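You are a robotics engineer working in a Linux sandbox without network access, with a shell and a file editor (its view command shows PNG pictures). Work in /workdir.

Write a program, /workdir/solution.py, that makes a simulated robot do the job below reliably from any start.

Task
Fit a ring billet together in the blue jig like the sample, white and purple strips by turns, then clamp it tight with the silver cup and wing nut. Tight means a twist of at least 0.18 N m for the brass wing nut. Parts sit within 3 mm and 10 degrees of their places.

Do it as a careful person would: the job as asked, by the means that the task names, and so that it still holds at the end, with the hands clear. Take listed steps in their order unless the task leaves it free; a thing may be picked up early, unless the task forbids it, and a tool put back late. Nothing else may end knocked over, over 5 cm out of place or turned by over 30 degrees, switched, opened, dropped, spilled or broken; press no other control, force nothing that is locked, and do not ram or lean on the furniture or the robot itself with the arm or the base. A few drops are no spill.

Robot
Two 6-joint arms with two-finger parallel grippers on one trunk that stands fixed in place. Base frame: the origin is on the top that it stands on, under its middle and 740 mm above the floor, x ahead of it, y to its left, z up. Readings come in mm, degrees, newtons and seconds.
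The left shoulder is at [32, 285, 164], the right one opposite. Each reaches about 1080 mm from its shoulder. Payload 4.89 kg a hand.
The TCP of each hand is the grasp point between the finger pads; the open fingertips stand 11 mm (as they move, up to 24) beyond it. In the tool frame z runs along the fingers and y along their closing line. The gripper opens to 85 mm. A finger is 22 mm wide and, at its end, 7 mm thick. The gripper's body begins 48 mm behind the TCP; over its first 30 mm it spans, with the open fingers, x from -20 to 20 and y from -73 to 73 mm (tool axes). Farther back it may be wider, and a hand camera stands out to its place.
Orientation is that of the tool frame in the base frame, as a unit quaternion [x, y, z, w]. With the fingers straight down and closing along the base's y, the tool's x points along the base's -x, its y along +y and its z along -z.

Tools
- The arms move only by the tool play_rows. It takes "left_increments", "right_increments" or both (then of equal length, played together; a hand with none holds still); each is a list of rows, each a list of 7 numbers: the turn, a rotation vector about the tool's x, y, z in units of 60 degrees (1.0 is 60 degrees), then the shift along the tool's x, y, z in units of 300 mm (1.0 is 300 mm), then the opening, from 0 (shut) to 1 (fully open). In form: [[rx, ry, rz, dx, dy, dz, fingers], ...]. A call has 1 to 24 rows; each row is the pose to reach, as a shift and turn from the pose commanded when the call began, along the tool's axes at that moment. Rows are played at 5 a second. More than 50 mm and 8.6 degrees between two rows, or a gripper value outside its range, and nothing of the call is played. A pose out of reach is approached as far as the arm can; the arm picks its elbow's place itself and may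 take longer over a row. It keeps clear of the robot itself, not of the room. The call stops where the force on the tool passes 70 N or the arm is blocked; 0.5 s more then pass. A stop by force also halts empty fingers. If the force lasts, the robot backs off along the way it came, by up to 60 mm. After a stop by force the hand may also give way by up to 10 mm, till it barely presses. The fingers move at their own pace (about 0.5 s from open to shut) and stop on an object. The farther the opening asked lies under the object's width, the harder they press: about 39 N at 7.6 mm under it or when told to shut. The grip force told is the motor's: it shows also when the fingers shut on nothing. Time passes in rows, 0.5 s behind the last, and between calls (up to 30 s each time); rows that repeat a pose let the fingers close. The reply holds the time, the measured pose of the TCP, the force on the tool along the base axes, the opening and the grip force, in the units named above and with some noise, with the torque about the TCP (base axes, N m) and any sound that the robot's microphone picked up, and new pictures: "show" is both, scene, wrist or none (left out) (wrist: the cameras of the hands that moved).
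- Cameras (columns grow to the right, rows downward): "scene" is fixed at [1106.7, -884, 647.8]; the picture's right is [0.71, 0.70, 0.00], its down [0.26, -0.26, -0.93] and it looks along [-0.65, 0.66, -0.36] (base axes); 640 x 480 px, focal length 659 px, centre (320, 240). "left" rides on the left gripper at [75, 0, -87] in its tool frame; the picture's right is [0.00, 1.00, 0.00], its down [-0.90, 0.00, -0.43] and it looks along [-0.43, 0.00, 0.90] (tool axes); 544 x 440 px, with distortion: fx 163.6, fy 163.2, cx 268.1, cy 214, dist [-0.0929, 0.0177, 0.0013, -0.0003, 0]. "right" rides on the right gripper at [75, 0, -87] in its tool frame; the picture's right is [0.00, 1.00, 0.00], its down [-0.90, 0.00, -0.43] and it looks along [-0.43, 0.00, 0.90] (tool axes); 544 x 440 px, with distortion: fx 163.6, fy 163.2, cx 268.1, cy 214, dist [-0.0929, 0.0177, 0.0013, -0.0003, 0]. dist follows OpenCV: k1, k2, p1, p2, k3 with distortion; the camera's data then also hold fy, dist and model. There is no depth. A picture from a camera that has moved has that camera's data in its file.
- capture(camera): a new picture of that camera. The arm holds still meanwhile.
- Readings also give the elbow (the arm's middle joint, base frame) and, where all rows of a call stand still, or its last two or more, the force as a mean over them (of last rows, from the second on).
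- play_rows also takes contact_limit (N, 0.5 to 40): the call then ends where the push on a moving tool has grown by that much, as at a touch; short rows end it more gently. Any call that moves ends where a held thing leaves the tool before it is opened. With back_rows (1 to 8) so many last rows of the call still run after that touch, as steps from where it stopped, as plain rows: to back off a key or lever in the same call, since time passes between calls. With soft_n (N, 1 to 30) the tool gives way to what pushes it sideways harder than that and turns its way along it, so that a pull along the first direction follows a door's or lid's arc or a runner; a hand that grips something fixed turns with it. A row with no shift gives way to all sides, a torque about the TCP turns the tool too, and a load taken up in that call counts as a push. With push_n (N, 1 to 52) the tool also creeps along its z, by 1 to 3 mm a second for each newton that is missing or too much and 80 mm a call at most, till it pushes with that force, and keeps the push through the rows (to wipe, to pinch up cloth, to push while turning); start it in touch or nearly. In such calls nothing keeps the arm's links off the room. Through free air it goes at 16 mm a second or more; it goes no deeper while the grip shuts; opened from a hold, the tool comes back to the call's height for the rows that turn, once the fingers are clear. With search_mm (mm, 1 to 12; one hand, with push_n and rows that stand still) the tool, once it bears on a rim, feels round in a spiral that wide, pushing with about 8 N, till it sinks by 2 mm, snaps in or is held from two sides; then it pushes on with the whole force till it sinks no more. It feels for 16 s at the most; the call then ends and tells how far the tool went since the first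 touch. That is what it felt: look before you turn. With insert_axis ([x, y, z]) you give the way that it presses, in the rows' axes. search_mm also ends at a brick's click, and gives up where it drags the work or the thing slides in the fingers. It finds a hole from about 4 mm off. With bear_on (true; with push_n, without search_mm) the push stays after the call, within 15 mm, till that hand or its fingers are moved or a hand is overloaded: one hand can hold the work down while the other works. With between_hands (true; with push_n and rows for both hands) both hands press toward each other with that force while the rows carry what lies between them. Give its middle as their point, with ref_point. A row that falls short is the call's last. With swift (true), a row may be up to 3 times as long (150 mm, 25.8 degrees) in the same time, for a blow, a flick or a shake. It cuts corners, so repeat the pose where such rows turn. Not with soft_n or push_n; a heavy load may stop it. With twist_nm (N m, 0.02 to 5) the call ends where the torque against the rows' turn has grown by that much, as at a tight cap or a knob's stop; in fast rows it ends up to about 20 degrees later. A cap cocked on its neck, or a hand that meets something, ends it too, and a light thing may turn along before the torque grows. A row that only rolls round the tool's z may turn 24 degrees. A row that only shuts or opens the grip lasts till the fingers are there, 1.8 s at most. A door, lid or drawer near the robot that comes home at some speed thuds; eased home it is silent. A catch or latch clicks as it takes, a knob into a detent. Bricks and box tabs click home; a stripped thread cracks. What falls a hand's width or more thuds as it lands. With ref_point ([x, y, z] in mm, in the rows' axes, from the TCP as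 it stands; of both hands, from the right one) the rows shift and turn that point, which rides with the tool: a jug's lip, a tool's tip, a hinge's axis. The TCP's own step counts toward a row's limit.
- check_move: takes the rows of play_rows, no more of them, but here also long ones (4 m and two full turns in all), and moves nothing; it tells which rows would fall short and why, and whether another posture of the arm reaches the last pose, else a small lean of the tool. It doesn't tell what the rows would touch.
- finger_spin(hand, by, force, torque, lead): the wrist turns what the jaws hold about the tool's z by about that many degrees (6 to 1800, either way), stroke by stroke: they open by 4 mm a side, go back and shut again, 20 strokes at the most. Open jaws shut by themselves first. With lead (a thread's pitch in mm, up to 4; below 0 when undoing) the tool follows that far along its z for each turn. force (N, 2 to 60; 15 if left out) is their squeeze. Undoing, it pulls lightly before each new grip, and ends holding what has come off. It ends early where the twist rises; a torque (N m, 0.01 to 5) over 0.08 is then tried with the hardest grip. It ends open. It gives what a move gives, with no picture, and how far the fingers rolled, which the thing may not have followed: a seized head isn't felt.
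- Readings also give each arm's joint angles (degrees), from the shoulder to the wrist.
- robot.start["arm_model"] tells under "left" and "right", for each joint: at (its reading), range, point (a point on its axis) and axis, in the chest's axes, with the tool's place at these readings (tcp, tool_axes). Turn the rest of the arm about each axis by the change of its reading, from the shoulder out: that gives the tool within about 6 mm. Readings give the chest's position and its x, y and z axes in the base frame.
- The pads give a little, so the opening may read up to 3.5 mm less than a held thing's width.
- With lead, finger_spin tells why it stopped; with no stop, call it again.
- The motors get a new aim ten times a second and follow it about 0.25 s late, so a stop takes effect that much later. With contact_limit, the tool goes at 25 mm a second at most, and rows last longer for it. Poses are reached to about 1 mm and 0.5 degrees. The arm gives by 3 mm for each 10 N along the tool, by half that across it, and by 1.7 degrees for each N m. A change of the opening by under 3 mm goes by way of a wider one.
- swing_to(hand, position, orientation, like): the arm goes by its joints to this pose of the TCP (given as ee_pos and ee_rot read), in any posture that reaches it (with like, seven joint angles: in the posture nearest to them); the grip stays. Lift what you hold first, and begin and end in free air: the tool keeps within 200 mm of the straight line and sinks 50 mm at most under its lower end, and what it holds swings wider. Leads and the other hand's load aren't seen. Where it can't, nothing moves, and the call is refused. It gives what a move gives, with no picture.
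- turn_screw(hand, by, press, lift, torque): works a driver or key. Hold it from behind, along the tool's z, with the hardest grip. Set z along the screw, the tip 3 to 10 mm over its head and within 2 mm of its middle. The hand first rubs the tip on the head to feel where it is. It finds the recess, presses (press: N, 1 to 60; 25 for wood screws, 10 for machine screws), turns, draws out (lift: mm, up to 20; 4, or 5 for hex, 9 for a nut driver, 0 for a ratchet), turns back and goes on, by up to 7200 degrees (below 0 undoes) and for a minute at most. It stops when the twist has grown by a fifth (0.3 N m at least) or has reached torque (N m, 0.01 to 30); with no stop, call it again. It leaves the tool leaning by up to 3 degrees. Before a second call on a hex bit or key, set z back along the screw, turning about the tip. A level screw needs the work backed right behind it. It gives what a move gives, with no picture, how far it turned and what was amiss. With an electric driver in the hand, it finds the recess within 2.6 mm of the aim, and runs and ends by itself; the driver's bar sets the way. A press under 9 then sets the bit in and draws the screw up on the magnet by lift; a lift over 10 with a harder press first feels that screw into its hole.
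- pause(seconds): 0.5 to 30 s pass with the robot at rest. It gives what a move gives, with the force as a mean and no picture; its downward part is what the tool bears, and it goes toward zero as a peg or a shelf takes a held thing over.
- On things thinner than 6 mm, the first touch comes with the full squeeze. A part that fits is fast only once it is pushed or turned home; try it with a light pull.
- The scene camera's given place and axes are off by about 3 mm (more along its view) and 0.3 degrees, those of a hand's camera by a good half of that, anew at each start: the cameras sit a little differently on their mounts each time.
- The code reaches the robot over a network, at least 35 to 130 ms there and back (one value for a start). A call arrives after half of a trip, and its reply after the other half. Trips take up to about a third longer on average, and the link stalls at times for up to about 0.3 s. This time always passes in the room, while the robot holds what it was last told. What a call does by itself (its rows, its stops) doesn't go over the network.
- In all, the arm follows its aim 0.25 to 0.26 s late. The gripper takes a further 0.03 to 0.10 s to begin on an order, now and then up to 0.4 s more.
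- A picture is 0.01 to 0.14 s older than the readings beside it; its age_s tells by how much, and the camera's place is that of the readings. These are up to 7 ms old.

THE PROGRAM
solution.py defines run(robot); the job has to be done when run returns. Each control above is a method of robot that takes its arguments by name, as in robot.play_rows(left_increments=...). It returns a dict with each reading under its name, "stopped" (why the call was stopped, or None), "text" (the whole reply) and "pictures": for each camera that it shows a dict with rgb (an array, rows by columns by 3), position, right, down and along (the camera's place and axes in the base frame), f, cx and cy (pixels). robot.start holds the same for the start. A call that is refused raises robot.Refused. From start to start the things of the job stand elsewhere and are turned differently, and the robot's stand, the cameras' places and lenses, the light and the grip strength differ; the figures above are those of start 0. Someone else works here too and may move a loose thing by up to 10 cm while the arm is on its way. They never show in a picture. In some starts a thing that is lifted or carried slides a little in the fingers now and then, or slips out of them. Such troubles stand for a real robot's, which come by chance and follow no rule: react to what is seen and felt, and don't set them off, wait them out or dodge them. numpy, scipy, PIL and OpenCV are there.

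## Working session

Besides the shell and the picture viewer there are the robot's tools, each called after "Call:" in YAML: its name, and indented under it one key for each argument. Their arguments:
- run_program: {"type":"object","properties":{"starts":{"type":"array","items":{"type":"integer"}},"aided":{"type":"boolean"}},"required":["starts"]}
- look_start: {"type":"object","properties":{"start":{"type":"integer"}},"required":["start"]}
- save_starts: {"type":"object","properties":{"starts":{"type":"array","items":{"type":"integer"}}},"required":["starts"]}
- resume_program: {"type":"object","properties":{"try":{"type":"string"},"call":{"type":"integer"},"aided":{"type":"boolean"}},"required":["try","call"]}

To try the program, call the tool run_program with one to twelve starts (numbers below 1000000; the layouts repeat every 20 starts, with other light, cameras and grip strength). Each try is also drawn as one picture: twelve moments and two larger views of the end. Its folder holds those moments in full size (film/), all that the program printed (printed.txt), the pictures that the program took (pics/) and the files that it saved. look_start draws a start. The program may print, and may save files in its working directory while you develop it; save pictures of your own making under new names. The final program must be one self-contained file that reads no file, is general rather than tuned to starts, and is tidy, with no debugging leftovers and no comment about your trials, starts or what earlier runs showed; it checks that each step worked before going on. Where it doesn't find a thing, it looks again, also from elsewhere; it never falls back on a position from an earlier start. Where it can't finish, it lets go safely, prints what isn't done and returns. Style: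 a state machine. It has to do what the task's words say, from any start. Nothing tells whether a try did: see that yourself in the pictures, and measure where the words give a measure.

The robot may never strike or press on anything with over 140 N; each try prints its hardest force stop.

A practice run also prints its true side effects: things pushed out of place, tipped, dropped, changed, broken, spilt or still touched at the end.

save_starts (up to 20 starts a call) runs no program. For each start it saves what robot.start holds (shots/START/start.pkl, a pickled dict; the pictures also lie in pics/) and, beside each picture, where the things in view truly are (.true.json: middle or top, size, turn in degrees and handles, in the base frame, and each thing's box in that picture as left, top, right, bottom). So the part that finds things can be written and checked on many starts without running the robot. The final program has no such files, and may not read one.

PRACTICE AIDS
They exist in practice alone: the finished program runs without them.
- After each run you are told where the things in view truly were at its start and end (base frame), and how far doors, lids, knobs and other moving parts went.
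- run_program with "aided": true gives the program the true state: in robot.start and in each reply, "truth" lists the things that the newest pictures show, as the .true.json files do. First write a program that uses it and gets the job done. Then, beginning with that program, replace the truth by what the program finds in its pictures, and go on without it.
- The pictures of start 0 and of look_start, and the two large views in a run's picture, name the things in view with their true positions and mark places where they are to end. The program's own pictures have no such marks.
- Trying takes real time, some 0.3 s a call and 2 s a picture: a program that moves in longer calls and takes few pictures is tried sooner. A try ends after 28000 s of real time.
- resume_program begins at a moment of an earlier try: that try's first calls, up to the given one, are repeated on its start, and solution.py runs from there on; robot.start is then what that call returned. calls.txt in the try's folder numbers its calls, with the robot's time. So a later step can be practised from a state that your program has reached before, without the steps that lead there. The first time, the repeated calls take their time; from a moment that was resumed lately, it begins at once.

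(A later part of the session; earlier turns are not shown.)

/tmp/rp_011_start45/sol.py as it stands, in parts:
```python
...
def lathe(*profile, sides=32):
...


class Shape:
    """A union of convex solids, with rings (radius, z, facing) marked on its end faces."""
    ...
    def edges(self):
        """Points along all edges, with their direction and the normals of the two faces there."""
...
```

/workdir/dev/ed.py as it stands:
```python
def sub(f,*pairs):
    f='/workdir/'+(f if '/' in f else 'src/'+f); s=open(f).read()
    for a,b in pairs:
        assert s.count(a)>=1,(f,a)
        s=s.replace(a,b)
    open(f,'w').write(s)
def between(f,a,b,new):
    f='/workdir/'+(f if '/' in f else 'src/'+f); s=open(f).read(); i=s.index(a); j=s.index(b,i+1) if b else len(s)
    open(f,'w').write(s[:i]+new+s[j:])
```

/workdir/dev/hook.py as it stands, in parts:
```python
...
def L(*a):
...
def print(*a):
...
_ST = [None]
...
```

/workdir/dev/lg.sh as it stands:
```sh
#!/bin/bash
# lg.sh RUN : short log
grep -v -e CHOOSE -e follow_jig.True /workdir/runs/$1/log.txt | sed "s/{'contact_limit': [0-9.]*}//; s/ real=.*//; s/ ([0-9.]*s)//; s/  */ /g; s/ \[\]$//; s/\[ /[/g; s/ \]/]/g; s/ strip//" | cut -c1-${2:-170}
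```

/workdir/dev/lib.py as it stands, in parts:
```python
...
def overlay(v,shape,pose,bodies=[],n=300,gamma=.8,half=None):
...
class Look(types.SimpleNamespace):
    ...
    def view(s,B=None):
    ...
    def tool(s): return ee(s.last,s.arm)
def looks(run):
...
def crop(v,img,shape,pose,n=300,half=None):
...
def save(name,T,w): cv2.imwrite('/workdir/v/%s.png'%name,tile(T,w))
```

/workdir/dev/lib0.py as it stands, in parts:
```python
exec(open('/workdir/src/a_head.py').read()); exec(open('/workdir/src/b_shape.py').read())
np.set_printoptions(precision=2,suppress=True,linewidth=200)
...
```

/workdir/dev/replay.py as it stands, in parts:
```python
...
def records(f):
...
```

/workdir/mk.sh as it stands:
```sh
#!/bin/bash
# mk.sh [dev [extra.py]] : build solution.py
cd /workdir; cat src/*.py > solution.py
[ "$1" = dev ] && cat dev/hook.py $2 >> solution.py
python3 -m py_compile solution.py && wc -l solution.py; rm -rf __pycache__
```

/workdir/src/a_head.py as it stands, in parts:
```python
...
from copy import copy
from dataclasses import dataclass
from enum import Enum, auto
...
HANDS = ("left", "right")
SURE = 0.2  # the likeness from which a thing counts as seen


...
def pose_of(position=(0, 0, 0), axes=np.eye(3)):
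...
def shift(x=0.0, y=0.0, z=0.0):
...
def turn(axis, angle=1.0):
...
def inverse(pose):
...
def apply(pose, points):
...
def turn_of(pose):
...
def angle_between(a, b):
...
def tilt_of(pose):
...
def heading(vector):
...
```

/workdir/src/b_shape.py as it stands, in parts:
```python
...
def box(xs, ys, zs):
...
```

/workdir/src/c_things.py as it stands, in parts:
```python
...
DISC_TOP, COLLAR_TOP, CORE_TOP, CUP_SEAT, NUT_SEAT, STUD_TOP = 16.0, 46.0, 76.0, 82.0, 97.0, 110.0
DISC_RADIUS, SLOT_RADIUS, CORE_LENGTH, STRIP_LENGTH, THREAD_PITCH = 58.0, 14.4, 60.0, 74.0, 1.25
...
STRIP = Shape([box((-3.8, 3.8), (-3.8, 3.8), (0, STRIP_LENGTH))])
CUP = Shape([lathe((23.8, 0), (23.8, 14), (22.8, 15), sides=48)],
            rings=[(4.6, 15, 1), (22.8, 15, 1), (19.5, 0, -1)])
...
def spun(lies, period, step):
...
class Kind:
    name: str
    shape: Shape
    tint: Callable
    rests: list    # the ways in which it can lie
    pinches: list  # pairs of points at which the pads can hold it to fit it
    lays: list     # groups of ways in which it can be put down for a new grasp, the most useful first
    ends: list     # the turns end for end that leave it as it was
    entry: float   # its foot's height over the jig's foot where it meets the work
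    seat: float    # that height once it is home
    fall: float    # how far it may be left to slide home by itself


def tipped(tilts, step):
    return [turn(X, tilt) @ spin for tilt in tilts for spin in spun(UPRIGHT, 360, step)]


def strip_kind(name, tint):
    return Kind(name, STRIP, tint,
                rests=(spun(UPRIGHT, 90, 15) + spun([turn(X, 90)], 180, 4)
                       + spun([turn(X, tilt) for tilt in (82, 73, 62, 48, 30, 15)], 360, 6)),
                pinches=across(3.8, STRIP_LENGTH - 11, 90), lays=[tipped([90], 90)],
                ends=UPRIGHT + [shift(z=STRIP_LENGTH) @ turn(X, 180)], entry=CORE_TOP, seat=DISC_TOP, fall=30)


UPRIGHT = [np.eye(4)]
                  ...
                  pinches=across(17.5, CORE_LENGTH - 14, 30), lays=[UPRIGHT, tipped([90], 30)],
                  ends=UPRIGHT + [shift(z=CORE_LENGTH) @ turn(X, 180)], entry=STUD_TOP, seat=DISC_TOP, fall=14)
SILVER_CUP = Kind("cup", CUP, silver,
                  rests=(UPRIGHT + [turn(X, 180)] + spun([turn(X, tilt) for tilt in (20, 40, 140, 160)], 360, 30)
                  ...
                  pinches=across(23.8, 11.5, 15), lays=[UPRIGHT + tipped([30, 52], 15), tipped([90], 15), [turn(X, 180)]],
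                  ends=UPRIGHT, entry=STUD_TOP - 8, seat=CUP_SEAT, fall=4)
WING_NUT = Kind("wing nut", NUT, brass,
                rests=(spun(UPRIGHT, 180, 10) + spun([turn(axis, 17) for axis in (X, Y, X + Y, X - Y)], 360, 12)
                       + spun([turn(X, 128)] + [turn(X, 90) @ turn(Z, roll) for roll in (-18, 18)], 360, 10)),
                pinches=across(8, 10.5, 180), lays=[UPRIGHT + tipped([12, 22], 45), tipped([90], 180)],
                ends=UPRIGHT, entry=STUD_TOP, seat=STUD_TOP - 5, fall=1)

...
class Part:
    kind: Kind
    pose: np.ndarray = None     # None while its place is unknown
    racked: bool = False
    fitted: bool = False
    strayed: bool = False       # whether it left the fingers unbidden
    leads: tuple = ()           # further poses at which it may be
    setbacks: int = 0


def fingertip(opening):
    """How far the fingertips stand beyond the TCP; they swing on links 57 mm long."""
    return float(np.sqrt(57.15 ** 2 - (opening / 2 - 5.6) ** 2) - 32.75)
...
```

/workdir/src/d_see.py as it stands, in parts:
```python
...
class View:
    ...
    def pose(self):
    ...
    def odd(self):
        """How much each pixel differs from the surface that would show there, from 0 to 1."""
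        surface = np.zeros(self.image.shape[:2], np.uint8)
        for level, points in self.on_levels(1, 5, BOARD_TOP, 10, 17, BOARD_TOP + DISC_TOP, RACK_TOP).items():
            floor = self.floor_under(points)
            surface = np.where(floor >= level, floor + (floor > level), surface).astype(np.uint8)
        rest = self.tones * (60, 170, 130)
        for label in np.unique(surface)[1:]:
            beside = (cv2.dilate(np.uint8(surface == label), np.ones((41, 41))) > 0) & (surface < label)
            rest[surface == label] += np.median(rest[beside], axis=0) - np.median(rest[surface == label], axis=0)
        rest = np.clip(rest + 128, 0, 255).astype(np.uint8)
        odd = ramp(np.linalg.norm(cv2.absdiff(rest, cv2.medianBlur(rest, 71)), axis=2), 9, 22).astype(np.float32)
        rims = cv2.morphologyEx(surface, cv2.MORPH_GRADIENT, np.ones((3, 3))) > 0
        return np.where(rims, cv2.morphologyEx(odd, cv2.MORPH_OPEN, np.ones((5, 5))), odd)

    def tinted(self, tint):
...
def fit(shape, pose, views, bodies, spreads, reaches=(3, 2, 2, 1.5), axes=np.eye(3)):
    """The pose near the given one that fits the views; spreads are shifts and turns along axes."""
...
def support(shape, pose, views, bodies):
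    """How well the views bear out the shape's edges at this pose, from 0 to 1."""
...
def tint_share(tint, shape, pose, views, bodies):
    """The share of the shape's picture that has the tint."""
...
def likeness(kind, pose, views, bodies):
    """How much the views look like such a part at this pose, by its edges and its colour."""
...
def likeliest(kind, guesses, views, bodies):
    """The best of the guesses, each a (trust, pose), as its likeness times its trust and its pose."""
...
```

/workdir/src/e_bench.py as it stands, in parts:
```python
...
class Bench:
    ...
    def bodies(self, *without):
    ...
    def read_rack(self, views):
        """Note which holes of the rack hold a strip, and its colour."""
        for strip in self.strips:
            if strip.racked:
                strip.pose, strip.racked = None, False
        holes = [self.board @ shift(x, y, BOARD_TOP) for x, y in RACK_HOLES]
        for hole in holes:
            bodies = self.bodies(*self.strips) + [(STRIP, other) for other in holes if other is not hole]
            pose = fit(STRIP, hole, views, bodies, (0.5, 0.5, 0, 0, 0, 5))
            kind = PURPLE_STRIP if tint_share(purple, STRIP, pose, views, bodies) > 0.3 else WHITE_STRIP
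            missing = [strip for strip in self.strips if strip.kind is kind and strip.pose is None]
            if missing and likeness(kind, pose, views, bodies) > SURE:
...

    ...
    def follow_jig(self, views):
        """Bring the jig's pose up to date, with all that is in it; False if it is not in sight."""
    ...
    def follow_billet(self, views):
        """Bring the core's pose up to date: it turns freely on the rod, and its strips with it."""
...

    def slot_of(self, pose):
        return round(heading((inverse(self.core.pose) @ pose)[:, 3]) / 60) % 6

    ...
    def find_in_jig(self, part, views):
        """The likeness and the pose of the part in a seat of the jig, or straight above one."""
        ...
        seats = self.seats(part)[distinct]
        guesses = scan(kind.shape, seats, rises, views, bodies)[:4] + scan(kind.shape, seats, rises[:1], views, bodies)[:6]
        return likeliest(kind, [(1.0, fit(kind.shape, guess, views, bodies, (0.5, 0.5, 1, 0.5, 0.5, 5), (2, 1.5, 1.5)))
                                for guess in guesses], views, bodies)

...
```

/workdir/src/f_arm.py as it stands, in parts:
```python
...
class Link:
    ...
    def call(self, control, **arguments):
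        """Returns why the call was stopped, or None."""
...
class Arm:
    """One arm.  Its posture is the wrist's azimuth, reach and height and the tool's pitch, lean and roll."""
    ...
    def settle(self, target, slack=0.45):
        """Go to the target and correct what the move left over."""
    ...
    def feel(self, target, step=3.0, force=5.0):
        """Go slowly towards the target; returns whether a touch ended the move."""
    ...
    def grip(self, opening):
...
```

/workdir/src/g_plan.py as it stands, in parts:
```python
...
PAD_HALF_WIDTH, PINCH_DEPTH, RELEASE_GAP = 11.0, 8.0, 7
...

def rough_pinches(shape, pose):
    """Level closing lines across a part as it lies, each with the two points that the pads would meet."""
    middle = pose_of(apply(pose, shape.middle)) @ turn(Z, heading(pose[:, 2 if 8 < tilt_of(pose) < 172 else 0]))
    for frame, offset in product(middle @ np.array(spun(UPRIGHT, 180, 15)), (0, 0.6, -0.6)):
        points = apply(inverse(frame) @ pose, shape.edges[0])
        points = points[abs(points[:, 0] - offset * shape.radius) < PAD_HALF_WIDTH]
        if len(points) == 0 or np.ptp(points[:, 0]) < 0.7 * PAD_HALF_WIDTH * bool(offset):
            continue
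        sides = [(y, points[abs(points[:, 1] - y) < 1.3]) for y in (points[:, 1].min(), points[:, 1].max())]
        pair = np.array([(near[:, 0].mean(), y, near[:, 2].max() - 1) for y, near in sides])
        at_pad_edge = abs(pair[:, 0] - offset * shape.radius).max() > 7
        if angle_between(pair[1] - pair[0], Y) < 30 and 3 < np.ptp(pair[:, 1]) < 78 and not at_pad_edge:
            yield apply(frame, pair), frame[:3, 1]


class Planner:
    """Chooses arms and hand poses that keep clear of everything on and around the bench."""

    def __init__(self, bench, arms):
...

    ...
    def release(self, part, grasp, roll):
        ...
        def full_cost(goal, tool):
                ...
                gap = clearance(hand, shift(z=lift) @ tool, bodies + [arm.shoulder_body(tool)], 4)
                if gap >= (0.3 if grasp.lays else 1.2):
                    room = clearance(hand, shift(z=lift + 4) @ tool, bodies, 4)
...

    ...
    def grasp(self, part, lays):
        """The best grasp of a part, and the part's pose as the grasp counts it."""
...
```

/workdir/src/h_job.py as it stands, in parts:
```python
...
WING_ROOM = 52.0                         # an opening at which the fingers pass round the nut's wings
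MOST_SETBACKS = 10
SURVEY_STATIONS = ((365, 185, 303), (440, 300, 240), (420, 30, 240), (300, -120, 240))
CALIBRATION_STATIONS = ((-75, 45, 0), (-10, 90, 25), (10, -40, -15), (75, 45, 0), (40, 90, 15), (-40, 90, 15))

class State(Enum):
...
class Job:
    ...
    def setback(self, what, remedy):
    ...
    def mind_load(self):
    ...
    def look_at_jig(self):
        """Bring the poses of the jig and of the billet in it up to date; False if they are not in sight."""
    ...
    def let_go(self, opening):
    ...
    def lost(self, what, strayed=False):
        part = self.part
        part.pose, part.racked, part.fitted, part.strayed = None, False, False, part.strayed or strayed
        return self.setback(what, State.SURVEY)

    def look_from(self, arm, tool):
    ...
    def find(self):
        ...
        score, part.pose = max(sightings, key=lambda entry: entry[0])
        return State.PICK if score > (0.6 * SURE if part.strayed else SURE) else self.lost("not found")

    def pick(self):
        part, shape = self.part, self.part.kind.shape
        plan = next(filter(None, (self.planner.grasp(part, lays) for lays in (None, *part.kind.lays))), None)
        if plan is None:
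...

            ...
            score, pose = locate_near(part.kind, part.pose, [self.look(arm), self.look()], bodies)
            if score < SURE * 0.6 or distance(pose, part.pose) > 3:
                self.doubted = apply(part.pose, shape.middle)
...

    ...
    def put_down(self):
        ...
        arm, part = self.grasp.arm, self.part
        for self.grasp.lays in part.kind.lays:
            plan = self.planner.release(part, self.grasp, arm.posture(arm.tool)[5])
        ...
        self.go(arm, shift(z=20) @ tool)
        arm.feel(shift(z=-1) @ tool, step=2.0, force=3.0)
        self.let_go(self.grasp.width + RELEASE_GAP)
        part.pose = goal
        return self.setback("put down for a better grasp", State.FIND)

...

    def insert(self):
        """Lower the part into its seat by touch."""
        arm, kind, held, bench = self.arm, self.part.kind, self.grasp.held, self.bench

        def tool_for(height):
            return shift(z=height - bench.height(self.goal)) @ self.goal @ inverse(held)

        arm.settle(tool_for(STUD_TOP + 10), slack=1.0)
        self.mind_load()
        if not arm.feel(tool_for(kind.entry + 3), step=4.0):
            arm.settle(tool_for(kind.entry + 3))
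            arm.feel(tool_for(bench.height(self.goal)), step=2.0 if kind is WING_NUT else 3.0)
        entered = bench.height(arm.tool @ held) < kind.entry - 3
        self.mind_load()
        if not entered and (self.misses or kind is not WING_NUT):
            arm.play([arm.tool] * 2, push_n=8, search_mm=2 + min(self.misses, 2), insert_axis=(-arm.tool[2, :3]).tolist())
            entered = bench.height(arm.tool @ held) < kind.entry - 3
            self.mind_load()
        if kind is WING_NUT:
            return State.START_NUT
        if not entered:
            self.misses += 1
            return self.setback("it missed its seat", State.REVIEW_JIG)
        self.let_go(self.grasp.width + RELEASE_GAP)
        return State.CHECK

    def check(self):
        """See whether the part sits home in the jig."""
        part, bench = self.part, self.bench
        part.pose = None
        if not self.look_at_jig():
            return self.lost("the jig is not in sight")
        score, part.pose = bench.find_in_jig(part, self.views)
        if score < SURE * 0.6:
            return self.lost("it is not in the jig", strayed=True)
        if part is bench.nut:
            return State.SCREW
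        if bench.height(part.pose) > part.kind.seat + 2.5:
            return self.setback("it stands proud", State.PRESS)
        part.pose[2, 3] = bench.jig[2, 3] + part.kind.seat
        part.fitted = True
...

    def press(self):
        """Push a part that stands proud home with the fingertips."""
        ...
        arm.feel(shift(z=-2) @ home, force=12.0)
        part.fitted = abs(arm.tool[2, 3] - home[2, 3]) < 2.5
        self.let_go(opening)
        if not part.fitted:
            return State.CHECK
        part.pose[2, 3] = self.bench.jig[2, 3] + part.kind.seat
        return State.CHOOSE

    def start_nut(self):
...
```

```bash
cd /workdir; for r in 47 62 66; do echo == $r; dev/lg.sh 014_start$r 150 | grep -e EXP -e find_in_jig -e STOP -e ' F ' -e 'not in'; done
```

```text
== 47
 c51 l [332.5, 10.0, 86.1] F [-1.0, -0.8, -0.9] Tz -0.03 w 36.5 STOP
 find_in_jig 0.39 h=16.5 [332.4 9.9 55.5] tilt 0.1 yaw 44.9 | err [-0.6 -0.1 0.5] tilt 0 yaw 165.0
 EXP 34 0 tries 1 False 33.47018177703942 [0.1, 0.3, -0.1]
 find_in_jig 0.41 h=16.2 [342.3 20.1 62.2] tilt 0.2 yaw 41.8 | err [0.3 -0.9 0.2] tilt 0 yaw 135.0
 c103 l [316.5, -4.1, 131.7] F [0.6, 0.6, 0.2] Tz 0.01 w 7.8 STOP
 EXP 40 0 tries 1 True 39.52033635477438 [1.2, 0.7, -0.4]
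 find_in_jig 0.36 h=16.0 [321.1 0.3 62.] tilt 0.1 yaw -134.8 | err [0.1 0.3 -0.] tilt 0 yaw 136.0
 c135 l [312.7, 16.7, 122.2] F [3.9, -1.2, 0.6] Tz 0.02 w 7.6 {}
 c136 l [311.6, 16.6, 122.8] F [4.4, -1.0, -0.7] Tz 0.03 w 7.6 {}
 EXP 34 1.5 tries 1 False 34.164625085410144 [-0.2, -0.1, -0.7]
 find_in_jig 0.31 h=15.8 [317.9 13.5 61.8] tilt 0.3 yaw 164.1 | err [-0.1 0.5 -0.2] tilt 0 yaw 76.0
 EXP 46 0 tries 1 False 45.97319392594489 [-0.7, 0.2, 0.3]
 find_in_jig 0.32 h=15.8 [328.7 24. 61.8] tilt 0.1 yaw 105.2 | err [0.7 -0. -0.2] tilt 0 yaw 104.0
 c192 l [336.5, -10.6, 133.0] F [-0.2, 0.0, 0.0] Tz 0.0 w 7.5 STOP
 c196 l [336.7, -10.3, 126.5] F [-0.7, 4.1, -0.3] Tz 0.01 w 7.5 {}
 EXP 38 1.0 tries 1 True 38.587293461564904 [-0.7, 4.1, -0.3]
 find_in_jig 0.51 h=17.3 [335.3 -3.6 63.3] tilt 0.0 yaw -75.9 | err [0.3 0.4 1.3] tilt 0 yaw 104.0
 c228 l [350.7, 2.6, 123.1] F [-1.0, 0.4, -0.3] Tz 0.0 w 7.5 STOP
 c229 l [351.3, 4.3, 122.6] F [-0.8, -0.4, 8.9] Tz -0.01 w 7.5 {}
 c230 l [352.9, 4.8, 115.8] F [3.1, -1.0, 4.0] Tz 0.05 w 7.5 {}
 EXP 30 1.5 tries 1 True 30.099905774943117 [2.6, -0.4, 0.0]
 find_in_jig 0.36 h=16.0 [344.6 7.5 62.] tilt 0.1 yaw -11.4 | err [0.6 0.5 -0.] tilt 0 yaw 78.0
## Not done: a cup is not in place; a wing nut is not in place; the wing nut is not tight
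== 62
 find_in_jig 0.35 h=16.2 [206.1 -46.5 55.2] tilt 0.1 yaw 15.8 | err [0.1 0.5 0.2] tilt 0 yaw 136.0
 EXP 34 0 tries 1 False 34.126433278170445 [0.3, 0.1, -0.5]
 find_in_jig 0.42 h=16.2 [219.8 -42.4 62.2] tilt 0.1 yaw 16.2 | err [-0.2 -0.4 0.2] tilt 0 yaw 108.0
 EXP 40 0 tries 1 False 39.63094390193357 [1.0, -0.6, -0.8]
 find_in_jig 0.31 h=16.0 [191.7 -50.6 62.] tilt 0.2 yaw -164.7 | err [-0.3 0.4 0.] tilt 0 yaw 107.0
 c130 r [190.6, -33.0, 123.1] F [2.3, -2.4, 2.5] Tz 0.02 w 7.6
 EXP 34 1.5 tries 1 False 34.25143918225147 [2.0, -3.1, 0.1]
 find_in_jig 0.33 h=16.1 [195.4 -36.7 62.1] tilt 0.0 yaw 133.4 | err [-0.6 0.3 0.1] tilt 0 yaw 46.0
 EXP 46 0 tries 1 False 46.24171889067356 [0.0, 0.1, 0.0]
 find_in_jig 0.28 h=16.0 [209.1 -32.7 62.] tilt 0.0 yaw 75.9 | err [0.1 0.3 0.] tilt 0 yaw 168.0
 EXP 38 1.0 tries 1 False 38.68743924092335 [1.4, 0.5, -1.6]
 find_in_jig 0.48 h=15.9 [202.7 -60.8 61.9] tilt 0.3 yaw -96.7 | err [-0.3 0.2 -0.1] tilt 0 yaw 167.0
 c210 r [224.3, -63.5, 119.2] F [-0.1, -0.3, 1.6] Tz -0.02 w 7.7 STOP
 c211 r [224.8, -64.0, 118.7] F [-1.8, 1.9, 8.3] Tz 0.01 w 7.7 {}
 c212 r [224.5, -63.2, 118.6] F [-2.3, 0.3, 10.4] Tz 0.04 w 7.7 {}
 c213 r [226.2, -65.2, 113.3] F [3.0, -2.3, 3.6] Tz 0.03 w 7.7 {}
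 c214 r [224.2, -64.7, 114.9] F [3.9, -2.2, -1.3] Tz 0.01 w 7.7 {}
 EXP 30 1.5 tries 1 True 28.375530757059643 [3.9, -2.2, -1.3]
 find_in_jig 0.29 h=16.1 [214.8 -56. 62.1] tilt 0.1 yaw -37.0 | err [0.8 -0. 0.1] tilt 0 yaw 52.0
## Not done: a cup is not in place; a wing nut is not in place; the wing nut is not tight
== 66
 find_in_jig 0.31 h=16.4 [232.1 110.4 55.4] tilt 0.1 yaw 29.6 | err [0.1 0.4 0.4] tilt 0 yaw -90.0
 EXP 34 0 tries 1 False 33.98707558619132 [-0.4, -0.6, 0.0]
 find_in_jig 0.41 h=16.3 [244.1 117.7 62.3] tilt 0.1 yaw 30.0 | err [0.1 -0.3 0.3] tilt 0 yaw 121.0
 EXP 40 0 tries 1 False 40.078198182760836 [0.2, 0.0, 1.0]
 find_in_jig 0.34 h=16.0 [218.8 102.5 62.] tilt 0.1 yaw -150.9 | err [-0.2 -0.5 -0.] tilt 0 yaw 117.0
 c131 l [231.6, 90.0, 132.2] F [-0.2, 0.3, 0.7] Tz 0.01 w 7.7 STOP
 EXP 34 1.5 tries 1 True 33.90829968635253 [0.0, 1.8, 0.3]
 find_in_jig 0.46 h=16.2 [230.1 96.1 62.2] tilt 0.1 yaw -92.0 | err [0.1 0.1 0.2] tilt 0 yaw 84.0
 EXP 46 0 tries 1 False 46.112022199264054 [-0.2, 0.3, -0.4]
 find_in_jig 0.28 h=16.1 [243.7 101.6 62.1] tilt 0.0 yaw -34.1 | err [-0.3 -0.4 0.1] tilt 0 yaw 54.0
 c188 l [215.9, 121.2, 130.6] F [0.2, -0.3, -0.2] Tz 0.02 w 7.8 STOP
 EXP 38 1.0 tries 1 True 38.475724142101605 [1.9, -3.0, 0.1]
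 find_in_jig 0.24 h=16.1 [220. 118.4 62.1] tilt 0.1 yaw 143.0 | err [0. -0.6 0.1] tilt 0 yaw 145.0
 c215 l [233.7, 130.1, 131.0] F [0.1, 0.4, 0.3] Tz -0.01 w 7.8 STOP
 EXP 30 1.5 tries 1 True 28.996161734902522 [-0.8, -2.0, 0.1]
 c218 l [233.9, 132.4, 117.1] F [1.6, 4.7, -0.8] Tz 0.0 w 15.3 {}
 find_in_jig 0.20 h=16.1 [233.7 123.1 62.1] tilt 0.2 yaw 88.0 | err [-0.3 0.1 0.1] tilt 0 yaw 88.0
## Not done: a cup is not in place; a wing nut is not in place; the wing nut is not tight
```

```bash
cd /workdir/dev; python3 tr.py 014_start66 210 222 white purple core jig | sed 's/\.0//g' | cut -c1-420; python3 - <<'E'
from replay import records
n=0
for name,k,r in records('/workdir/runs/014_start66/rec.pkl'):
    if name in('look','pick','start'): continue
    n+=1
    if 'heard' in r.get('text',''): print(n,[l for l in r['text'].split('\n') if 'heard' in l], r.get('heard'), list(r))
E
```

```text
210 play l [233.7, 129.8, 181] [-1.2, 0.1, -0.4] 7.8  ('blue', [232, 110, 64], 0, 90) ('slotted', [231, 110, 55], 0, -95) ('white', [245, 116, 62], 0, 115) ('purple', [244, 102, 62], 0, 54) ('white', [220, 119, 62], 0, 145) ('purple', [219, 104, 62], 0, 113) ('white', [230, 96, 62], 0, 84) ('purple', [233, 125, 139], 0, 84) ('butt', [97, 110, -168], 0, 90)
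211 play l [233.8, 129.6, 167.1] [-1.7, 0.7, -0.4] 7.8  ('purple', [233, 125, 125], 0, 84)
212 play l [233.7, 129.7, 167.1] [-1, 1, 0.9] 7.8 
213 play l [234, 130.6, 147.5] [0.8, -0.1, 0] 7.8  ('slotted', [231, 110, 55], 0, -96) ('purple', [233, 126, 105], 0, 84)
214 play l [233.6, 130.8, 132.9] [-0.8, -0.3, -0.1] 7.8  ('purple', [233, 126, 91], 0, 84)
215 play l [233.7, 130.1, 131] [0.1, 0.4, 0.3] 7.8 STOP ('slotted', [232, 110, 55], 0, -96) ('purple', [233, 125, 89], 0, 84)
216 play l [232.6, 130.8, 119] [0.2, -2.6, 0.3] 7.8  ('white', [220, 118, 62], 1, 145) ('purple', [232, 126, 77], 2, 85)
217 play l [233.5, 130.6, 116.9] [-0.8, -2, 0.1] 7.8  ('white', [245, 116, 62], 1, 115) ('purple', [233, 126, 75], 2, 85)
218 play l [233.9, 132.4, 117.1] [1.6, 4.7, -0.8] 15.3  ('blue', [233, 109, 64], 0, 89) ('slotted', [233, 108, 59], 0, -93) ('white', [248, 117, 62], 7, 117) ('purple', [249, 99, 72], 8, 57) ('white', [219, 118, 62], 6, 146) ('purple', [218, 100, 65], 6, 116) ('white', [233, 89, 79], 9, 88) ('purple', [234, 126, 63], 7, 87)
219 play l [233.3, 131.5, 161.9] [-0.5, -0.6, 0.6] 15.3  ('slotted', [233, 109, 55], 0, -91) ('white', [246, 116, 62], 0, 119) ('purple', [246, 102, 62], 0, 60) ('white', [222, 116, 62], 0, 147) ('purple', [97, 92, 4], 90, -17) ('white', [232, 57, 36], 131, -91) ('purple', [234, 123, 62], 0, 88)
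220 play l [308.1, 107.1, 168.2] [-0.3, 0, -0.2] 15.3 
222 play l [156.5, 106.7, 167.1] [-0.6, -0.3, -0.4] 15.3 
```

```bash
cd /workdir && python3 - <<'E'
import sys; sys.path.insert(0,'dev')
from ed import *
between('h_job.py','    def insert(self):','    def press(self):','''    def insert(self):
        """Lower the part into its seat by touch; where it lands on an edge, lift it and try a little aside."""
        arm, kind, held, bench = self.arm, self.part.kind, self.grasp.held, self.bench
        height, depth = kind.entry, bench.height(self.goal)

        def tool_for(level, aside=(0, 0)):
            return shift(*aside, level - depth) @ self.goal @ inverse(held)

        arm.settle(tool_for(STUD_TOP + 10), slack=1.0)
        self.mind_load()
        for aside in [] if arm.feel(tool_for(height + 3), step=4.0) else PROBES * (1 + self.misses % 3):
            arm.settle(tool_for(height + 3, aside))
            arm.feel(tool_for(depth, aside / 2), step=2.0 if kind is WING_NUT else 3.0)
            self.mind_load()
            height = bench.height(arm.tool @ held)
            if height < depth + 2:
                break
        self.mind_load()
        if height > max(kind.caught, depth + 2):
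            self.misses += 1
            return self.setback("it missed its seat", State.REVIEW_JIG)
        if kind is WING_NUT:
            return State.START_NUT
        self.let_go(self.grasp.width + RELEASE_GAP)
        return State.CHECK

    def check(self):
        """See whether the part sits home in the jig, and whether the strips put in before it still do."""
        part, bench = self.part, self.bench
        part.pose = None
        if not self.look_at_jig():
            return self.lost("the jig is not in sight", strayed=True)
        score, part.pose = bench.find_in_jig(part, self.views)
        for strip in bench.missing_strips(self.views) if part in bench.strips else []:
            strip.forget(strayed=True)
        if score < LIKELY:
            return self.lost("it is not in the jig", strayed=True)
        if part is bench.nut:
            return State.SCREW
        if bench.height(part.pose) > part.kind.seat + 2.5:
            return self.setback("it stands proud", State.PRESS)
        return self.seated()

''')
sub('h_job.py',
('''        part.fitted = abs(arm.tool[2, 3] - home[2, 3]) < 2.5
        self.let_go(opening)
        if not part.fitted:
            return State.CHECK
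        part.pose[2, 3] = self.bench.jig[2, 3] + part.kind.seat
        return State.CHOOSE
''','''        is_home = abs(arm.tool[2, 3] - home[2, 3]) < 2.5
        self.let_go(opening)
        return self.seated() if is_home else State.CHECK
'''),
('''        part = self.part
        part.pose, part.racked, part.fitted, part.strayed = None, False, False, part.strayed or strayed
        return self.setback(what, State.SURVEY)
''','''        self.part.forget(strayed)
        return self.setback(what, State.SURVEY)

    def seated(self):
        part = self.part
        part.pose[2, 3] = self.bench.jig[2, 3] + part.kind.seat
        part.fitted, part.strayed = True, False
        print(f"{part.kind.name}: in place")
        return State.CHOOSE
'''),
("SURE * 0.6","LIKELY"),("0.6 * SURE","LIKELY"),
("MOST_SETBACKS = 10\n","MOST_SETBACKS = 10\nPROBES = 0.8 * np.array([(0, 0), (0, 0), (1, 0), (-1, 0), (0, 1), (0, -1)])\n"))
sub('a_head.py',("SURE = 0.2  # the likeness from which a thing counts as seen","SURE = 0.2     # the likeness from which a thing counts as seen\nLIKELY = 0.12  # that likeness where the thing is expected"))
sub('c_things.py',
("    setbacks: int = 0\n","""    setbacks: int = 0

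    def forget(self, strayed=False):
        self.pose, self.racked, self.fitted, self.strayed = None, False, False, self.strayed or strayed
"""),
("    seat: float    # that height once it is home\n","    caught: float  # that height from which it can no longer fall off\n    seat: float    # that height once it is home\n"),
("ends=UPRIGHT + [shift(z=STRIP_LENGTH) @ turn(X, 180)], entry=CORE_TOP, seat=DISC_TOP, fall=30)","ends=UPRIGHT + [shift(z=STRIP_LENGTH) @ turn(X, 180)],\n                entry=CORE_TOP, caught=COLLAR_TOP - 2, seat=DISC_TOP, fall=28)"),
("ends=UPRIGHT + [shift(z=CORE_LENGTH) @ turn(X, 180)], entry=STUD_TOP, seat=DISC_TOP, fall=14)","ends=UPRIGHT + [shift(z=CORE_LENGTH) @ turn(X, 180)],\n                  entry=STUD_TOP, caught=CORE_TOP - 5, seat=DISC_TOP, fall=14)"),
("entry=STUD_TOP - 8, seat=CUP_SEAT","entry=STUD_TOP - 8, caught=CUP_SEAT + 11, seat=CUP_SEAT"),
("entry=STUD_TOP, seat=STUD_TOP - 5","entry=STUD_TOP, caught=STUD_TOP + 1, seat=STUD_TOP - 5"))
sub('e_bench.py',("                strip.pose, strip.racked = None, False\n","                strip.forget()\n"),
("    def slot_of(self, pose):",'''    def missing_strips(self, views):
        return [strip for strip in self.strips
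                if strip.fitted and likeness(strip.kind, strip.pose, views, self.bodies(strip)) < LIKELY / 2]

    def slot_of(self, pose):'''))
sub('d_see.py',("""            rest[surface == label] += np.median""","""            if beside.any():
                rest[surface == label] += np.median"""))
sub('g_plan.py',("if gap >= (0.3 if grasp.lays else 1.2):","if gap >= (0.3 if grasp.lays else 2.2 if shape is STRIP else 1.2):"))
between('g_plan.py','def rough_pinches','class Planner','''def rough_pinches(shape, pose):
    """Level closing lines across a part as it lies, each with the two points that the pads would meet."""
    middle = pose_of(apply(pose, shape.middle)) @ turn(Z, heading(pose[:, 2 if 8 < tilt_of(pose) < 172 else 0]))
    for spin, offset in product(spun(UPRIGHT, 180, 15), (0, 0.6, -0.6)):
        frame = middle @ spin @ shift(offset * shape.radius)
        points = apply(inverse(frame) @ pose, shape.edges[0])
        points = points[abs(points[:, 0]) < PAD_HALF_WIDTH]
        if len(points) == 0 or offset and np.ptp(points[:, 0]) < 0.7 * PAD_HALF_WIDTH:
            continue
        sides = [(y, points[(abs(points[:, 1] - y) < 0.8) & (abs(points[:, 0]) < 7)])
                 for y in (points[:, 1].min(), points[:, 1].max())]
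        if all(len(near) for _, near in sides):
            pair = np.array([(near[:, 0].mean(), y, near[:, 2].max() - 1) for y, near in sides])
            if angle_between(pair[1] - pair[0], Y) < 30 and 3 < np.ptp(pair[:, 1]) < 78:
                yield apply(frame, pair), frame[:3, 1]


''')
E
cd dev; cat t13.py; cat > t19.py <<'E'
from lib import *
for run in sorted(glob.glob('/workdir/runs/01[34]_start*')):
    Ls=looks(os.path.basename(run)); out=[]
    for pi in range(2,7):
        ls=[l for l in Ls if l.state=='check' and l.part==pi][-3:]
        B=ls[-1].bench(); V=[l.view(B) for l in ls]; B.follow_jig(V); p=B.parts[pi]; B.follow_billet(V)
        s,p.pose=B.find_in_jig(p,V)
        out+=[likeness(q.kind,q.pose,V,B.bodies(q)) for q in B.strips if q.fitted]
    print(run[-11:],np.sort(out)[:6],flush=True)
E
python3 t19.py
```

```text
from lib import *
import sys
LL=looks('012_start47'); l=[l for l in LL if l.state=='find' and l.part==8][0]; rng=np.random.default_rng(int(sys.argv[1]))
B=l.bench(); arms=fake_arms(l.last); P=Planner(B,arms)
def plan(part,pose,tag):
    part.pose=pose; t=time.time(); r=next(filter(None,(P.grasp(part,l) for l in (None,*part.kind.lays))),None); s='NONE'
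    if r:
        g=r[0]; e=P.release(part,g,0); s='%s jig=%d w=%d tooltilt %.0f -> goal tilt %.0f lift %.0f tool %.0f at %s'%(g.arm.name,g.lays is None,g.width,tool_tilt(r[1]@inverse(g.held)),tilt_of(e[1][0]),e[1][1],tool_tilt(e[1][0]@inverse(g.held)),(inverse(B.board)@e[1][0])[:2,3].round()) if e else 'no release'
    print(tag,apply(inverse(B.board)@pose,part.kind.shape.middle).round(),'tilt %.0f'%tilt_of(pose),s,'%.1fs'%(time.time()-t),flush=True)
def rand(part,rest):
    sh=part.kind.shape
    while True:
        c=apply(B.board,[rng.uniform(-110,130),rng.uniform(-100,270),0]); p=turn(Z,rng.uniform(0,360))@rest
        p=shift(*(c-apply(p,sh.middle))[:2],B.floor_under(c)-sh.bottom(p))@p
        if clearance(sh,p,B.bodies(part))>-.3: return p
if sys.argv[1]=='0':
    x=[x for x in LL if x.state=='survey' and x.n>293][0]
    for roll in (-18,18):
        p=turn(Z,49)@turn(X,90)@turn(Z,roll); plan(B.nut,shift(*((330,261,0)-apply(p,NUT.middle))[:2],-NUT.bottom(p))@p,'47')
    for i in range(10): plan(B.nut,rand(B.nut,[turn(X,128),turn(X,90)@turn(Z,18)][i%2]),'nut')
else:
    B.cup.fitted=False
    for i in range(5): plan(B.cup,rand(B.cup,turn(X,180)),'cup')
    B.cup.pose=None; s=B.strips[-1]; s.fitted=False
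    for i in range(8): plan(s,rand(s,turn(X,90)),'strip')
013_start43 [0.29 0.29 0.31 0.33 0.34 0.35]
013_start47 [0.27 0.3  0.31 0.32 0.32 0.32]
013_start48 [0.31 0.32 0.32 0.32 0.33 0.33]
013_start51 [0.25 0.28 0.32 0.32 0.34 0.36]
013_start54 [0.26 0.3  0.35 0.36 0.36 0.36]
013_start56 [0.22 0.25 0.28 0.28 0.3  0.34]
013_start59 [0.3  0.3  0.31 0.33 0.36 0.36]
013_start60 [0.33 0.33 0.37 0.38 0.4  0.41]
014_start47 [0.22 0.23 0.31 0.32 0.33 0.34]
014_start62 [0.22 0.23 0.24 0.24 0.25 0.27]
014_start66 [0.   0.17 0.25 0.28 0.28 0.29]
```

```bash
cd /workdir/dev; cat > t20.py <<'E'
from lib import *
Ls=looks('014_start66'); pi=6; T=[]
ls=[l for l in Ls if l.state=='check' and l.part==pi][-3:]
B=ls[-1].bench(); V=[l.view(B) for l in ls]; B.follow_jig(V); p=B.parts[pi]; B.follow_billet(V)
s,p.pose=B.find_in_jig(p,V)
for q in B.strips:
    print(q.kind.name,q.pose[:3,3],[(round(float(support(STRIP,q.pose,[v],B.bodies(q))),2),round(float(tint_share(q.kind.tint,STRIP,q.pose,[v],B.bodies(q))),2)) for v in V])
q=B.strips[2]
for v in V: T+=[overlay(v,STRIP,q.pose,B.bodies(q),half=45),crop(v,v.tinted(white),STRIP,q.pose,half=45)]
save('a',T,6)
E
python3 t20.py
```

```text
white strip [245.83 115.69  25.  ] [(0.27, 0.95), (0.31, 0.83), (0.46, 0.91)]
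purple strip [220.3  101.76  25.  ] [(0.03, 0.0), (0.15, 0.0), (0.1, 0.07)]
white strip [233.16  94.94  25.  ] [(0.01, 0.87), (0.12, 0.47), (0.23, 0.18)]
purple strip [245.58 101.5   25.  ] [(0.24, 0.56), (0.16, 0.47), (0.3, 0.95)]
white strip [221.02 116.44  25.  ] [(0.31, 0.92), (0.14, 0.95), (0.15, 0.76)]
purple strip [233.7  123.16  25.11] [(0.11, 0.79), (0.11, 0.59), (0.35, 0.23)]
```

View /workdir/v/a.png

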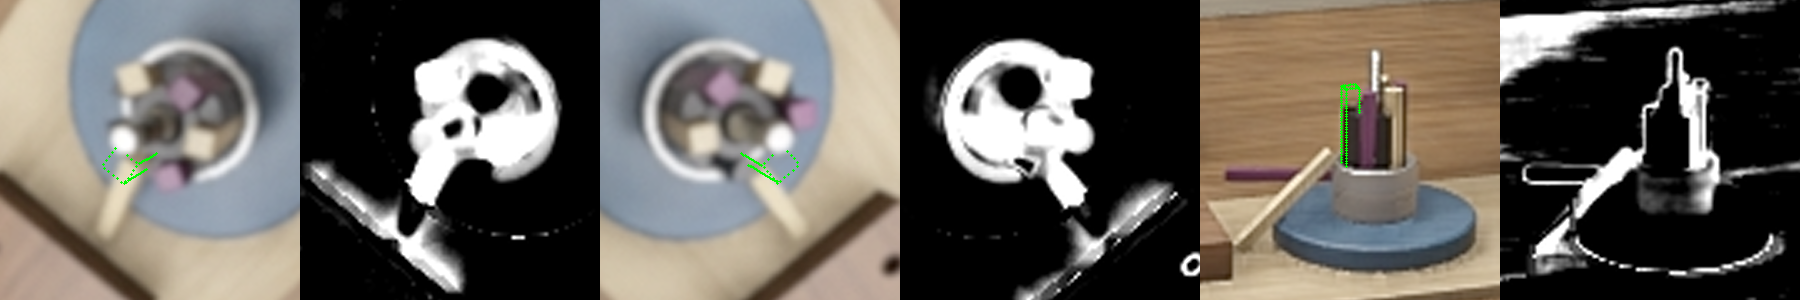

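```bash
cd /workdir && python3 - <<'E'
import sys; sys.path.insert(0,'dev')
from ed import *
sub('a_head.py',("import dataclass","import dataclass, replace"))
sub('c_things.py',("CUP = Shape([lathe((23.8, 0)","STRIP_HEAD = Shape([box((-3.8, 3.8), (-3.8, 3.8), (STRIP_LENGTH - 2, STRIP_LENGTH))], spacing=0.5)\nCUP = Shape([lathe((23.8, 0)"),
("""    fall: float    # how far it may be left to slide home by itself
""","""    fall: float    # how far it may be left to slide home by itself

    def in_jig(self):
        \"\"\"This kind, cut down to what tells it apart once it is in the jig.\"\"\"
        return replace(self, shape=STRIP_HEAD) if self.shape is STRIP else self
"""))
sub('e_bench.py',("likeness(strip.kind, strip.pose, views, self.bodies(strip)) < LIKELY / 2","likeness(strip.kind.in_jig(), strip.pose, views, self.bodies(strip)) < LIKELY"),
("""        return likeliest(kind, [(1.0, fit(kind.shape, guess, views, bodies, (0.5, 0.5, 1, 0.5, 0.5, 5), (2, 1.5, 1.5)))
                                for guess in guesses], views, bodies)""","""        poses = [fit(kind.shape, guess, views, bodies, (0.5, 0.5, 1, 0.5, 0.5, 5), (2, 1.5, 1.5)) for guess in guesses]
        return likeliest(kind.in_jig(), [(1.0, pose) for pose in poses], views, bodies)"""))
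sub('dev/t19.py',("likeness(q.kind,","likeness(q.kind.in_jig(),"))
E
cd dev; python3 t19.py > /tmp/a.txt & cd /workdir/dev; python3 t18.py '01[34]'; wait; cat /tmp/a.txt
```

```text
43 + [0.35 0.38 0.27 0.39 0.2  0.46 0.27 0.52 0.32] - [0.05 0.   0.04 0.   0.08 0.   0.04 0.04]
47 + [0.36 0.29 0.26 0.43 0.33 0.39 0.3  0.48 0.42] - [0.02 0.   0.01 0.   0.04 0.   0.07 0.  ]
48 + [0.4  0.43 0.29 0.45 0.27 0.47 0.29] - [0.05 0.   0.05 0.   0.04 0.   0.06]
51 + [0.35 0.42 0.27 0.42 0.24 0.48 0.29 0.48 0.34] - [0.04 0.   0.04 0.   0.06 0.   0.03 0.  ]
54 + [0.4  0.38 0.3  0.47 0.32 0.51 0.33 0.54 0.34] - [0.08 0.   0.1  0.   0.01 0.   0.05 0.  ]
56 + [0.38 0.43 0.22 0.46 0.29 0.4  0.28 0.47 0.35] - [0.05 0.   0.03 0.   0.04 0.   0.06 0.  ]
59 + [0.38 0.5  0.31 0.48 0.28 0.46 0.31 0.51 0.37] - [0.05 0.   0.   0.   0.01 0.   0.06 0.  ]
60 + [0.42 0.42 0.26 0.42 0.4  0.47 0.36 0.57 0.41] - [0.02 0.   0.02 0.   0.01 0.   0.04 0.  ]
47 + [0.39 0.43 0.27 0.36 0.29 0.52 0.38] - [0.1  0.   0.01 0.   0.01 0.   0.05]
62 + [0.35 0.43 0.22 0.43 0.19 0.42 0.29] - [0.04 0.   0.02 0.03 0.01 0.04 0.06]
66 + [0.31 0.38 0.3  0.41 0.17 0.47 0.25] - [0.02 0.   0.06 0.01 0.02 0.   0.04]
013_start43 [0.18 0.23 0.23 0.24 0.27 0.27]
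013_start47 [0.2  0.23 0.25 0.26 0.28 0.28]
013_start48 [0.22 0.28 0.28 0.29 0.29 0.33]
013_start51 [0.25 0.25 0.27 0.27 0.28 0.3 ]
013_start54 [0.26 0.26 0.26 0.26 0.33 0.34]
013_start56 [0.23 0.24 0.25 0.25 0.28 0.28]
013_start59 [0.27 0.27 0.28 0.28 0.28 0.3 ]
013_start60 [0.23 0.26 0.31 0.31 0.33 0.35]
014_start47 [0.26 0.28 0.29 0.29 0.3  0.32]
014_start62 [0.19 0.21 0.26 0.26 0.26 0.26]
014_start66 [0.   0.05 0.17 0.22 0.26 0.29]
```

```bash
cd /workdir && sed -i 's/plywood/pale_wood/g' src/*.py && python3 - <<'E'
import sys; sys.path.insert(0,'dev')
from ed import *
sub('c_things.py',("        return replace(self, shape=STRIP_HEAD) if self.shape is STRIP else self\n",
"""        if self.shape is not STRIP:
            return self
        return replace(self, shape=STRIP_HEAD, tint=pale_wood if self.tint is white else self.tint)
"""))
E
cd dev; python3 t19.py > /tmp/a.txt & cd /workdir/dev; python3 t18.py '01[34]'; wait; cat /tmp/a.txt | cut -c1-32
```

```text
43 + [0.35 0.38 0.27 0.39 0.2  0.46 0.27 0.52 0.32] - [0.   0.   0.   0.   0.   0.   0.04 0.04]
47 + [0.36 0.29 0.26 0.43 0.33 0.39 0.3  0.48 0.42] - [0.02 0.   0.   0.   0.   0.   0.07 0.  ]
48 + [0.4  0.43 0.29 0.45 0.27 0.47 0.29] - [0.   0.   0.   0.   0.   0.   0.06]
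51 + [0.35 0.42 0.27 0.42 0.24 0.48 0.29 0.48 0.34] - [0.   0.   0.   0.   0.   0.   0.03 0.  ]
54 + [0.4  0.38 0.3  0.47 0.32 0.51 0.33 0.54 0.34] - [0.   0.   0.   0.   0.   0.   0.05 0.  ]
56 + [0.38 0.43 0.22 0.46 0.29 0.4  0.28 0.47 0.35] - [0.   0.   0.   0.   0.   0.   0.06 0.  ]
59 + [0.38 0.5  0.31 0.48 0.28 0.46 0.31 0.51 0.37] - [0.   0.   0.   0.   0.   0.   0.06 0.  ]
60 + [0.42 0.42 0.26 0.42 0.4  0.47 0.36 0.57 0.41] - [0.   0.   0.   0.   0.   0.   0.04 0.  ]
47 + [0.39 0.43 0.27 0.36 0.29 0.52 0.38] - [0.01 0.   0.01 0.   0.   0.   0.05]
62 + [0.35 0.43 0.22 0.43 0.19 0.42 0.29] - [0.   0.   0.   0.03 0.   0.04 0.06]
66 + [0.31 0.38 0.3  0.41 0.17 0.47 0.25] - [0.   0.   0.   0.01 0.   0.   0.04]
013_start43 [0.18 0.23 0.23 0.24
013_start47 [0.2  0.23 0.25 0.26
013_start48 [0.22 0.28 0.28 0.29
013_start51 [0.25 0.25 0.27 0.27
013_start54 [0.26 0.26 0.26 0.26
013_start56 [0.23 0.24 0.25 0.25
013_start59 [0.27 0.27 0.28 0.28
013_start60 [0.23 0.26 0.31 0.31
014_start47 [0.26 0.28 0.29 0.29
014_start62 [0.19 0.21 0.26 0.26
014_start66 [0.   0.04 0.17 0.22
```

```bash
cd /workdir && python3 - <<'E'
import sys; sys.path.insert(0,'dev')
from ed import *
sub('a_head.py',("LIKELY = 0.12","LIKELY = 0.11"))
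sub('c_things.py',("    def in_jig(self):",'''    def lays_from(self, pose):
        """Its lays, and last of all the way that it lies at this pose."""
        return [*self.lays, [pose_of(axes=pose[:3, :3])]]

    def in_jig(self):'''))
sub('h_job.py',
("for lays in (None, *part.kind.lays))), None)","for lays in (None, *part.kind.lays_from(part.pose)))), None)"),
("for self.grasp.lays in part.kind.lays:","for self.grasp.lays in part.kind.lays_from(arm.tool @ self.grasp.held):"),
("""        if score < LIKELY:
            return self.lost("it is not in the jig\"""","""        if score < (LIKELY if part in bench.strips else SURE):
            return self.lost("it is not in the jig\""""),
("""        arm.feel(shift(z=-1) @ tool, step=2.0, force=3.0)
""","""        arm.feel(shift(z=-1) @ tool, step=2.0, force=3.0)
        self.mind_load()
"""))
E
cat > dev/x2.py <<'E'
def trial(robot):
    """drops by opening the fingers on the way"""
    rng=np.random.default_rng(); job=Job(robot); B=job.bench
    due={int(i):int(rng.choice([0,0,0,0,1])) for i in rng.choice(POOL,NDROP,replace=False)}; L('DUE',due)
    play=Arm.play
    def play2(self,poses,**o):
        i=B.parts.index(job.part)
        if not(self.load and i in due and _ST[0] in('aim','insert') and not o): return play(self,poses,**o)
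        if due[i]: due[i]-=1; return play(self,poses,**o)
        del due[i]; k=int(rng.integers(0,max(len(poses)-3,1))); ways=inverse(self.tool)@np.array((poses+poses[-1:]*2)[:min(k+2,24)])
        rows=[np.r_[turn_of(w)/60,w[:3,3]/300,min((self.width+14)/85,1)*(j>=len(ways)-2)].tolist() for j,w in enumerate(ways)]
        self.link.call('play_rows',**{self.name+'_increments':rows}); L('   FORCED DROP at',self.tool[:3,3]); self.grip(0)
        L('   lies',[(t['centre'],t['tilt'],t['yaw']) for t in _R.truth if job.part.kind.name.split()[0] in t['name'].split() and (t['tilt']>3 or 'strip' not in t['name'])])
        return 'the held thing left the tool'
    Arm.play=play2
    Job.screw=lambda self: State.WITHDRAW
    job.run()
E
echo "POOL=[0,1,2,3,4,5,6,7,8]; NDROP=4" > /tmp/p.py; cat /tmp/p.py dev/x2.py > /tmp/x.py; ./mk.sh dev /tmp/x.py; cd dev; python3 t13.py 0 & cd /workdir/dev; python3 t13.py 1 > /tmp/a.txt; wait; cat /tmp/a.txt
```

```text
1791 solution.py
47 [ -2. 251.   8.] tilt 90 left jig=0 w=13 tooltilt 0 -> goal tilt 90 lift 1 tool 18 at [144.   5.] 5.4s
47 [ -2. 251.   8.] tilt 90 left jig=0 w=13 tooltilt 45 -> goal tilt 12 lift 4 tool 58 at [ 135. -148.] 1.0s
nut [43. -0. 33.] tilt 128 NONE 7.2s
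nut [-106.  201.    8.] tilt 90 right jig=0 w=13 tooltilt 0 -> goal tilt 90 lift 1 tool 18 at [-145.    9.] 3.3s
nut [ 36. 170.  17.] tilt 128 left jig=0 w=41 tooltilt 0 -> goal tilt 90 lift 1 tool 38 at [ 24. 125.] 1.0s
nut [114. 202.   8.] tilt 90 left jig=0 w=13 tooltilt 30 -> goal tilt 12 lift 4 tool 64 at [  -3. -136.] 1.2s
nut [-80. 148.  17.] tilt 128 left jig=0 w=41 tooltilt 30 -> goal tilt 90 lift 4 tool 67 at [ 24. 135.] 3.5s
nut [38. 42. 33.] tilt 90 left jig=0 w=13 tooltilt 30 -> goal tilt 12 lift 4 tool 64 at [  -3. -136.] 1.0s
nut [125. 154.   8.] tilt 128 left jig=0 w=41 tooltilt 30 -> goal tilt 22 lift 1 tool 76 at [  -2. -135.] 0.3s
nut [63. 94. 17.] tilt 90 left jig=0 w=40 tooltilt 45 -> goal tilt 12 lift 0 tool 34 at [  -7. -136.] 0.6s
nut [  7. 229.  17.] tilt 128 left jig=0 w=41 tooltilt 0 -> goal tilt 90 lift 1 tool 38 at [ 24. 125.] 0.7s
nut [-24. 111.  17.] tilt 90 left jig=0 w=40 tooltilt 45 -> goal tilt 12 lift 0 tool 34 at [  -7. -136.] 0.5s
cup [118.  15.   8.] tilt 180 right jig=0 w=48 tooltilt 45 -> goal tilt 52 lift 0 tool 83 at [   1. -137.] 11.1s
cup [ -1. -50.  33.] tilt 180 right jig=0 w=48 tooltilt 45 -> goal tilt 52 lift 0 tool 83 at [   1. -137.] 5.7s
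cup [-43.  80.  16.] tilt 180 left jig=0 w=48 tooltilt 45 -> goal tilt 52 lift 4 tool 83 at [   0. -134.] 2.3s
cup [121. 168.   7.] tilt 180 left jig=0 w=48 tooltilt 45 -> goal tilt 52 lift 0 tool 83 at [   1. -137.] 10.0s
cup [ 76. 127.  16.] tilt 180 left jig=0 w=48 tooltilt 45 -> goal tilt 52 lift 0 tool 83 at [   1. -137.] 7.0s
strip [-100.   96.    4.] tilt 90 left jig=1 w=8 tooltilt 45 -> goal tilt 0 lift 16 tool 45 at [-14.   4.] 1.0s
strip [12. 89. 13.] tilt 90 left jig=1 w=8 tooltilt 45 -> goal tilt 0 lift 15 tool 45 at [-14.   4.] 1.5s
strip [-64. -70.  13.] tilt 90 right jig=0 w=8 tooltilt 0 -> goal tilt 90 lift 0 tool 0 at [  27. -118.] 1.9s
strip [ 97. 224.   4.] tilt 90 left jig=1 w=8 tooltilt 60 -> goal tilt 0 lift 17 tool 30 at [-14.   4.] 0.8s
strip [-44. -97.  35.] tilt 90 right jig=1 w=8 tooltilt 45 -> goal tilt 0 lift 16 tool 45 at [-14.   4.] 2.1s
strip [ 63. 209.  13.] tilt 90 left jig=1 w=8 tooltilt 45 -> goal tilt 0 lift 16 tool 45 at [-14.   4.] 0.6s
strip [-58. 137.  13.] tilt 90 left jig=1 w=8 tooltilt 60 -> goal tilt 0 lift 17 tool 30 at [-14.   4.] 0.7s
strip [121. -44.   4.] tilt 90 left jig=1 w=8 tooltilt 45 -> goal tilt 0 lift 16 tool 45 at [-14.   4.] 1.3s
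```

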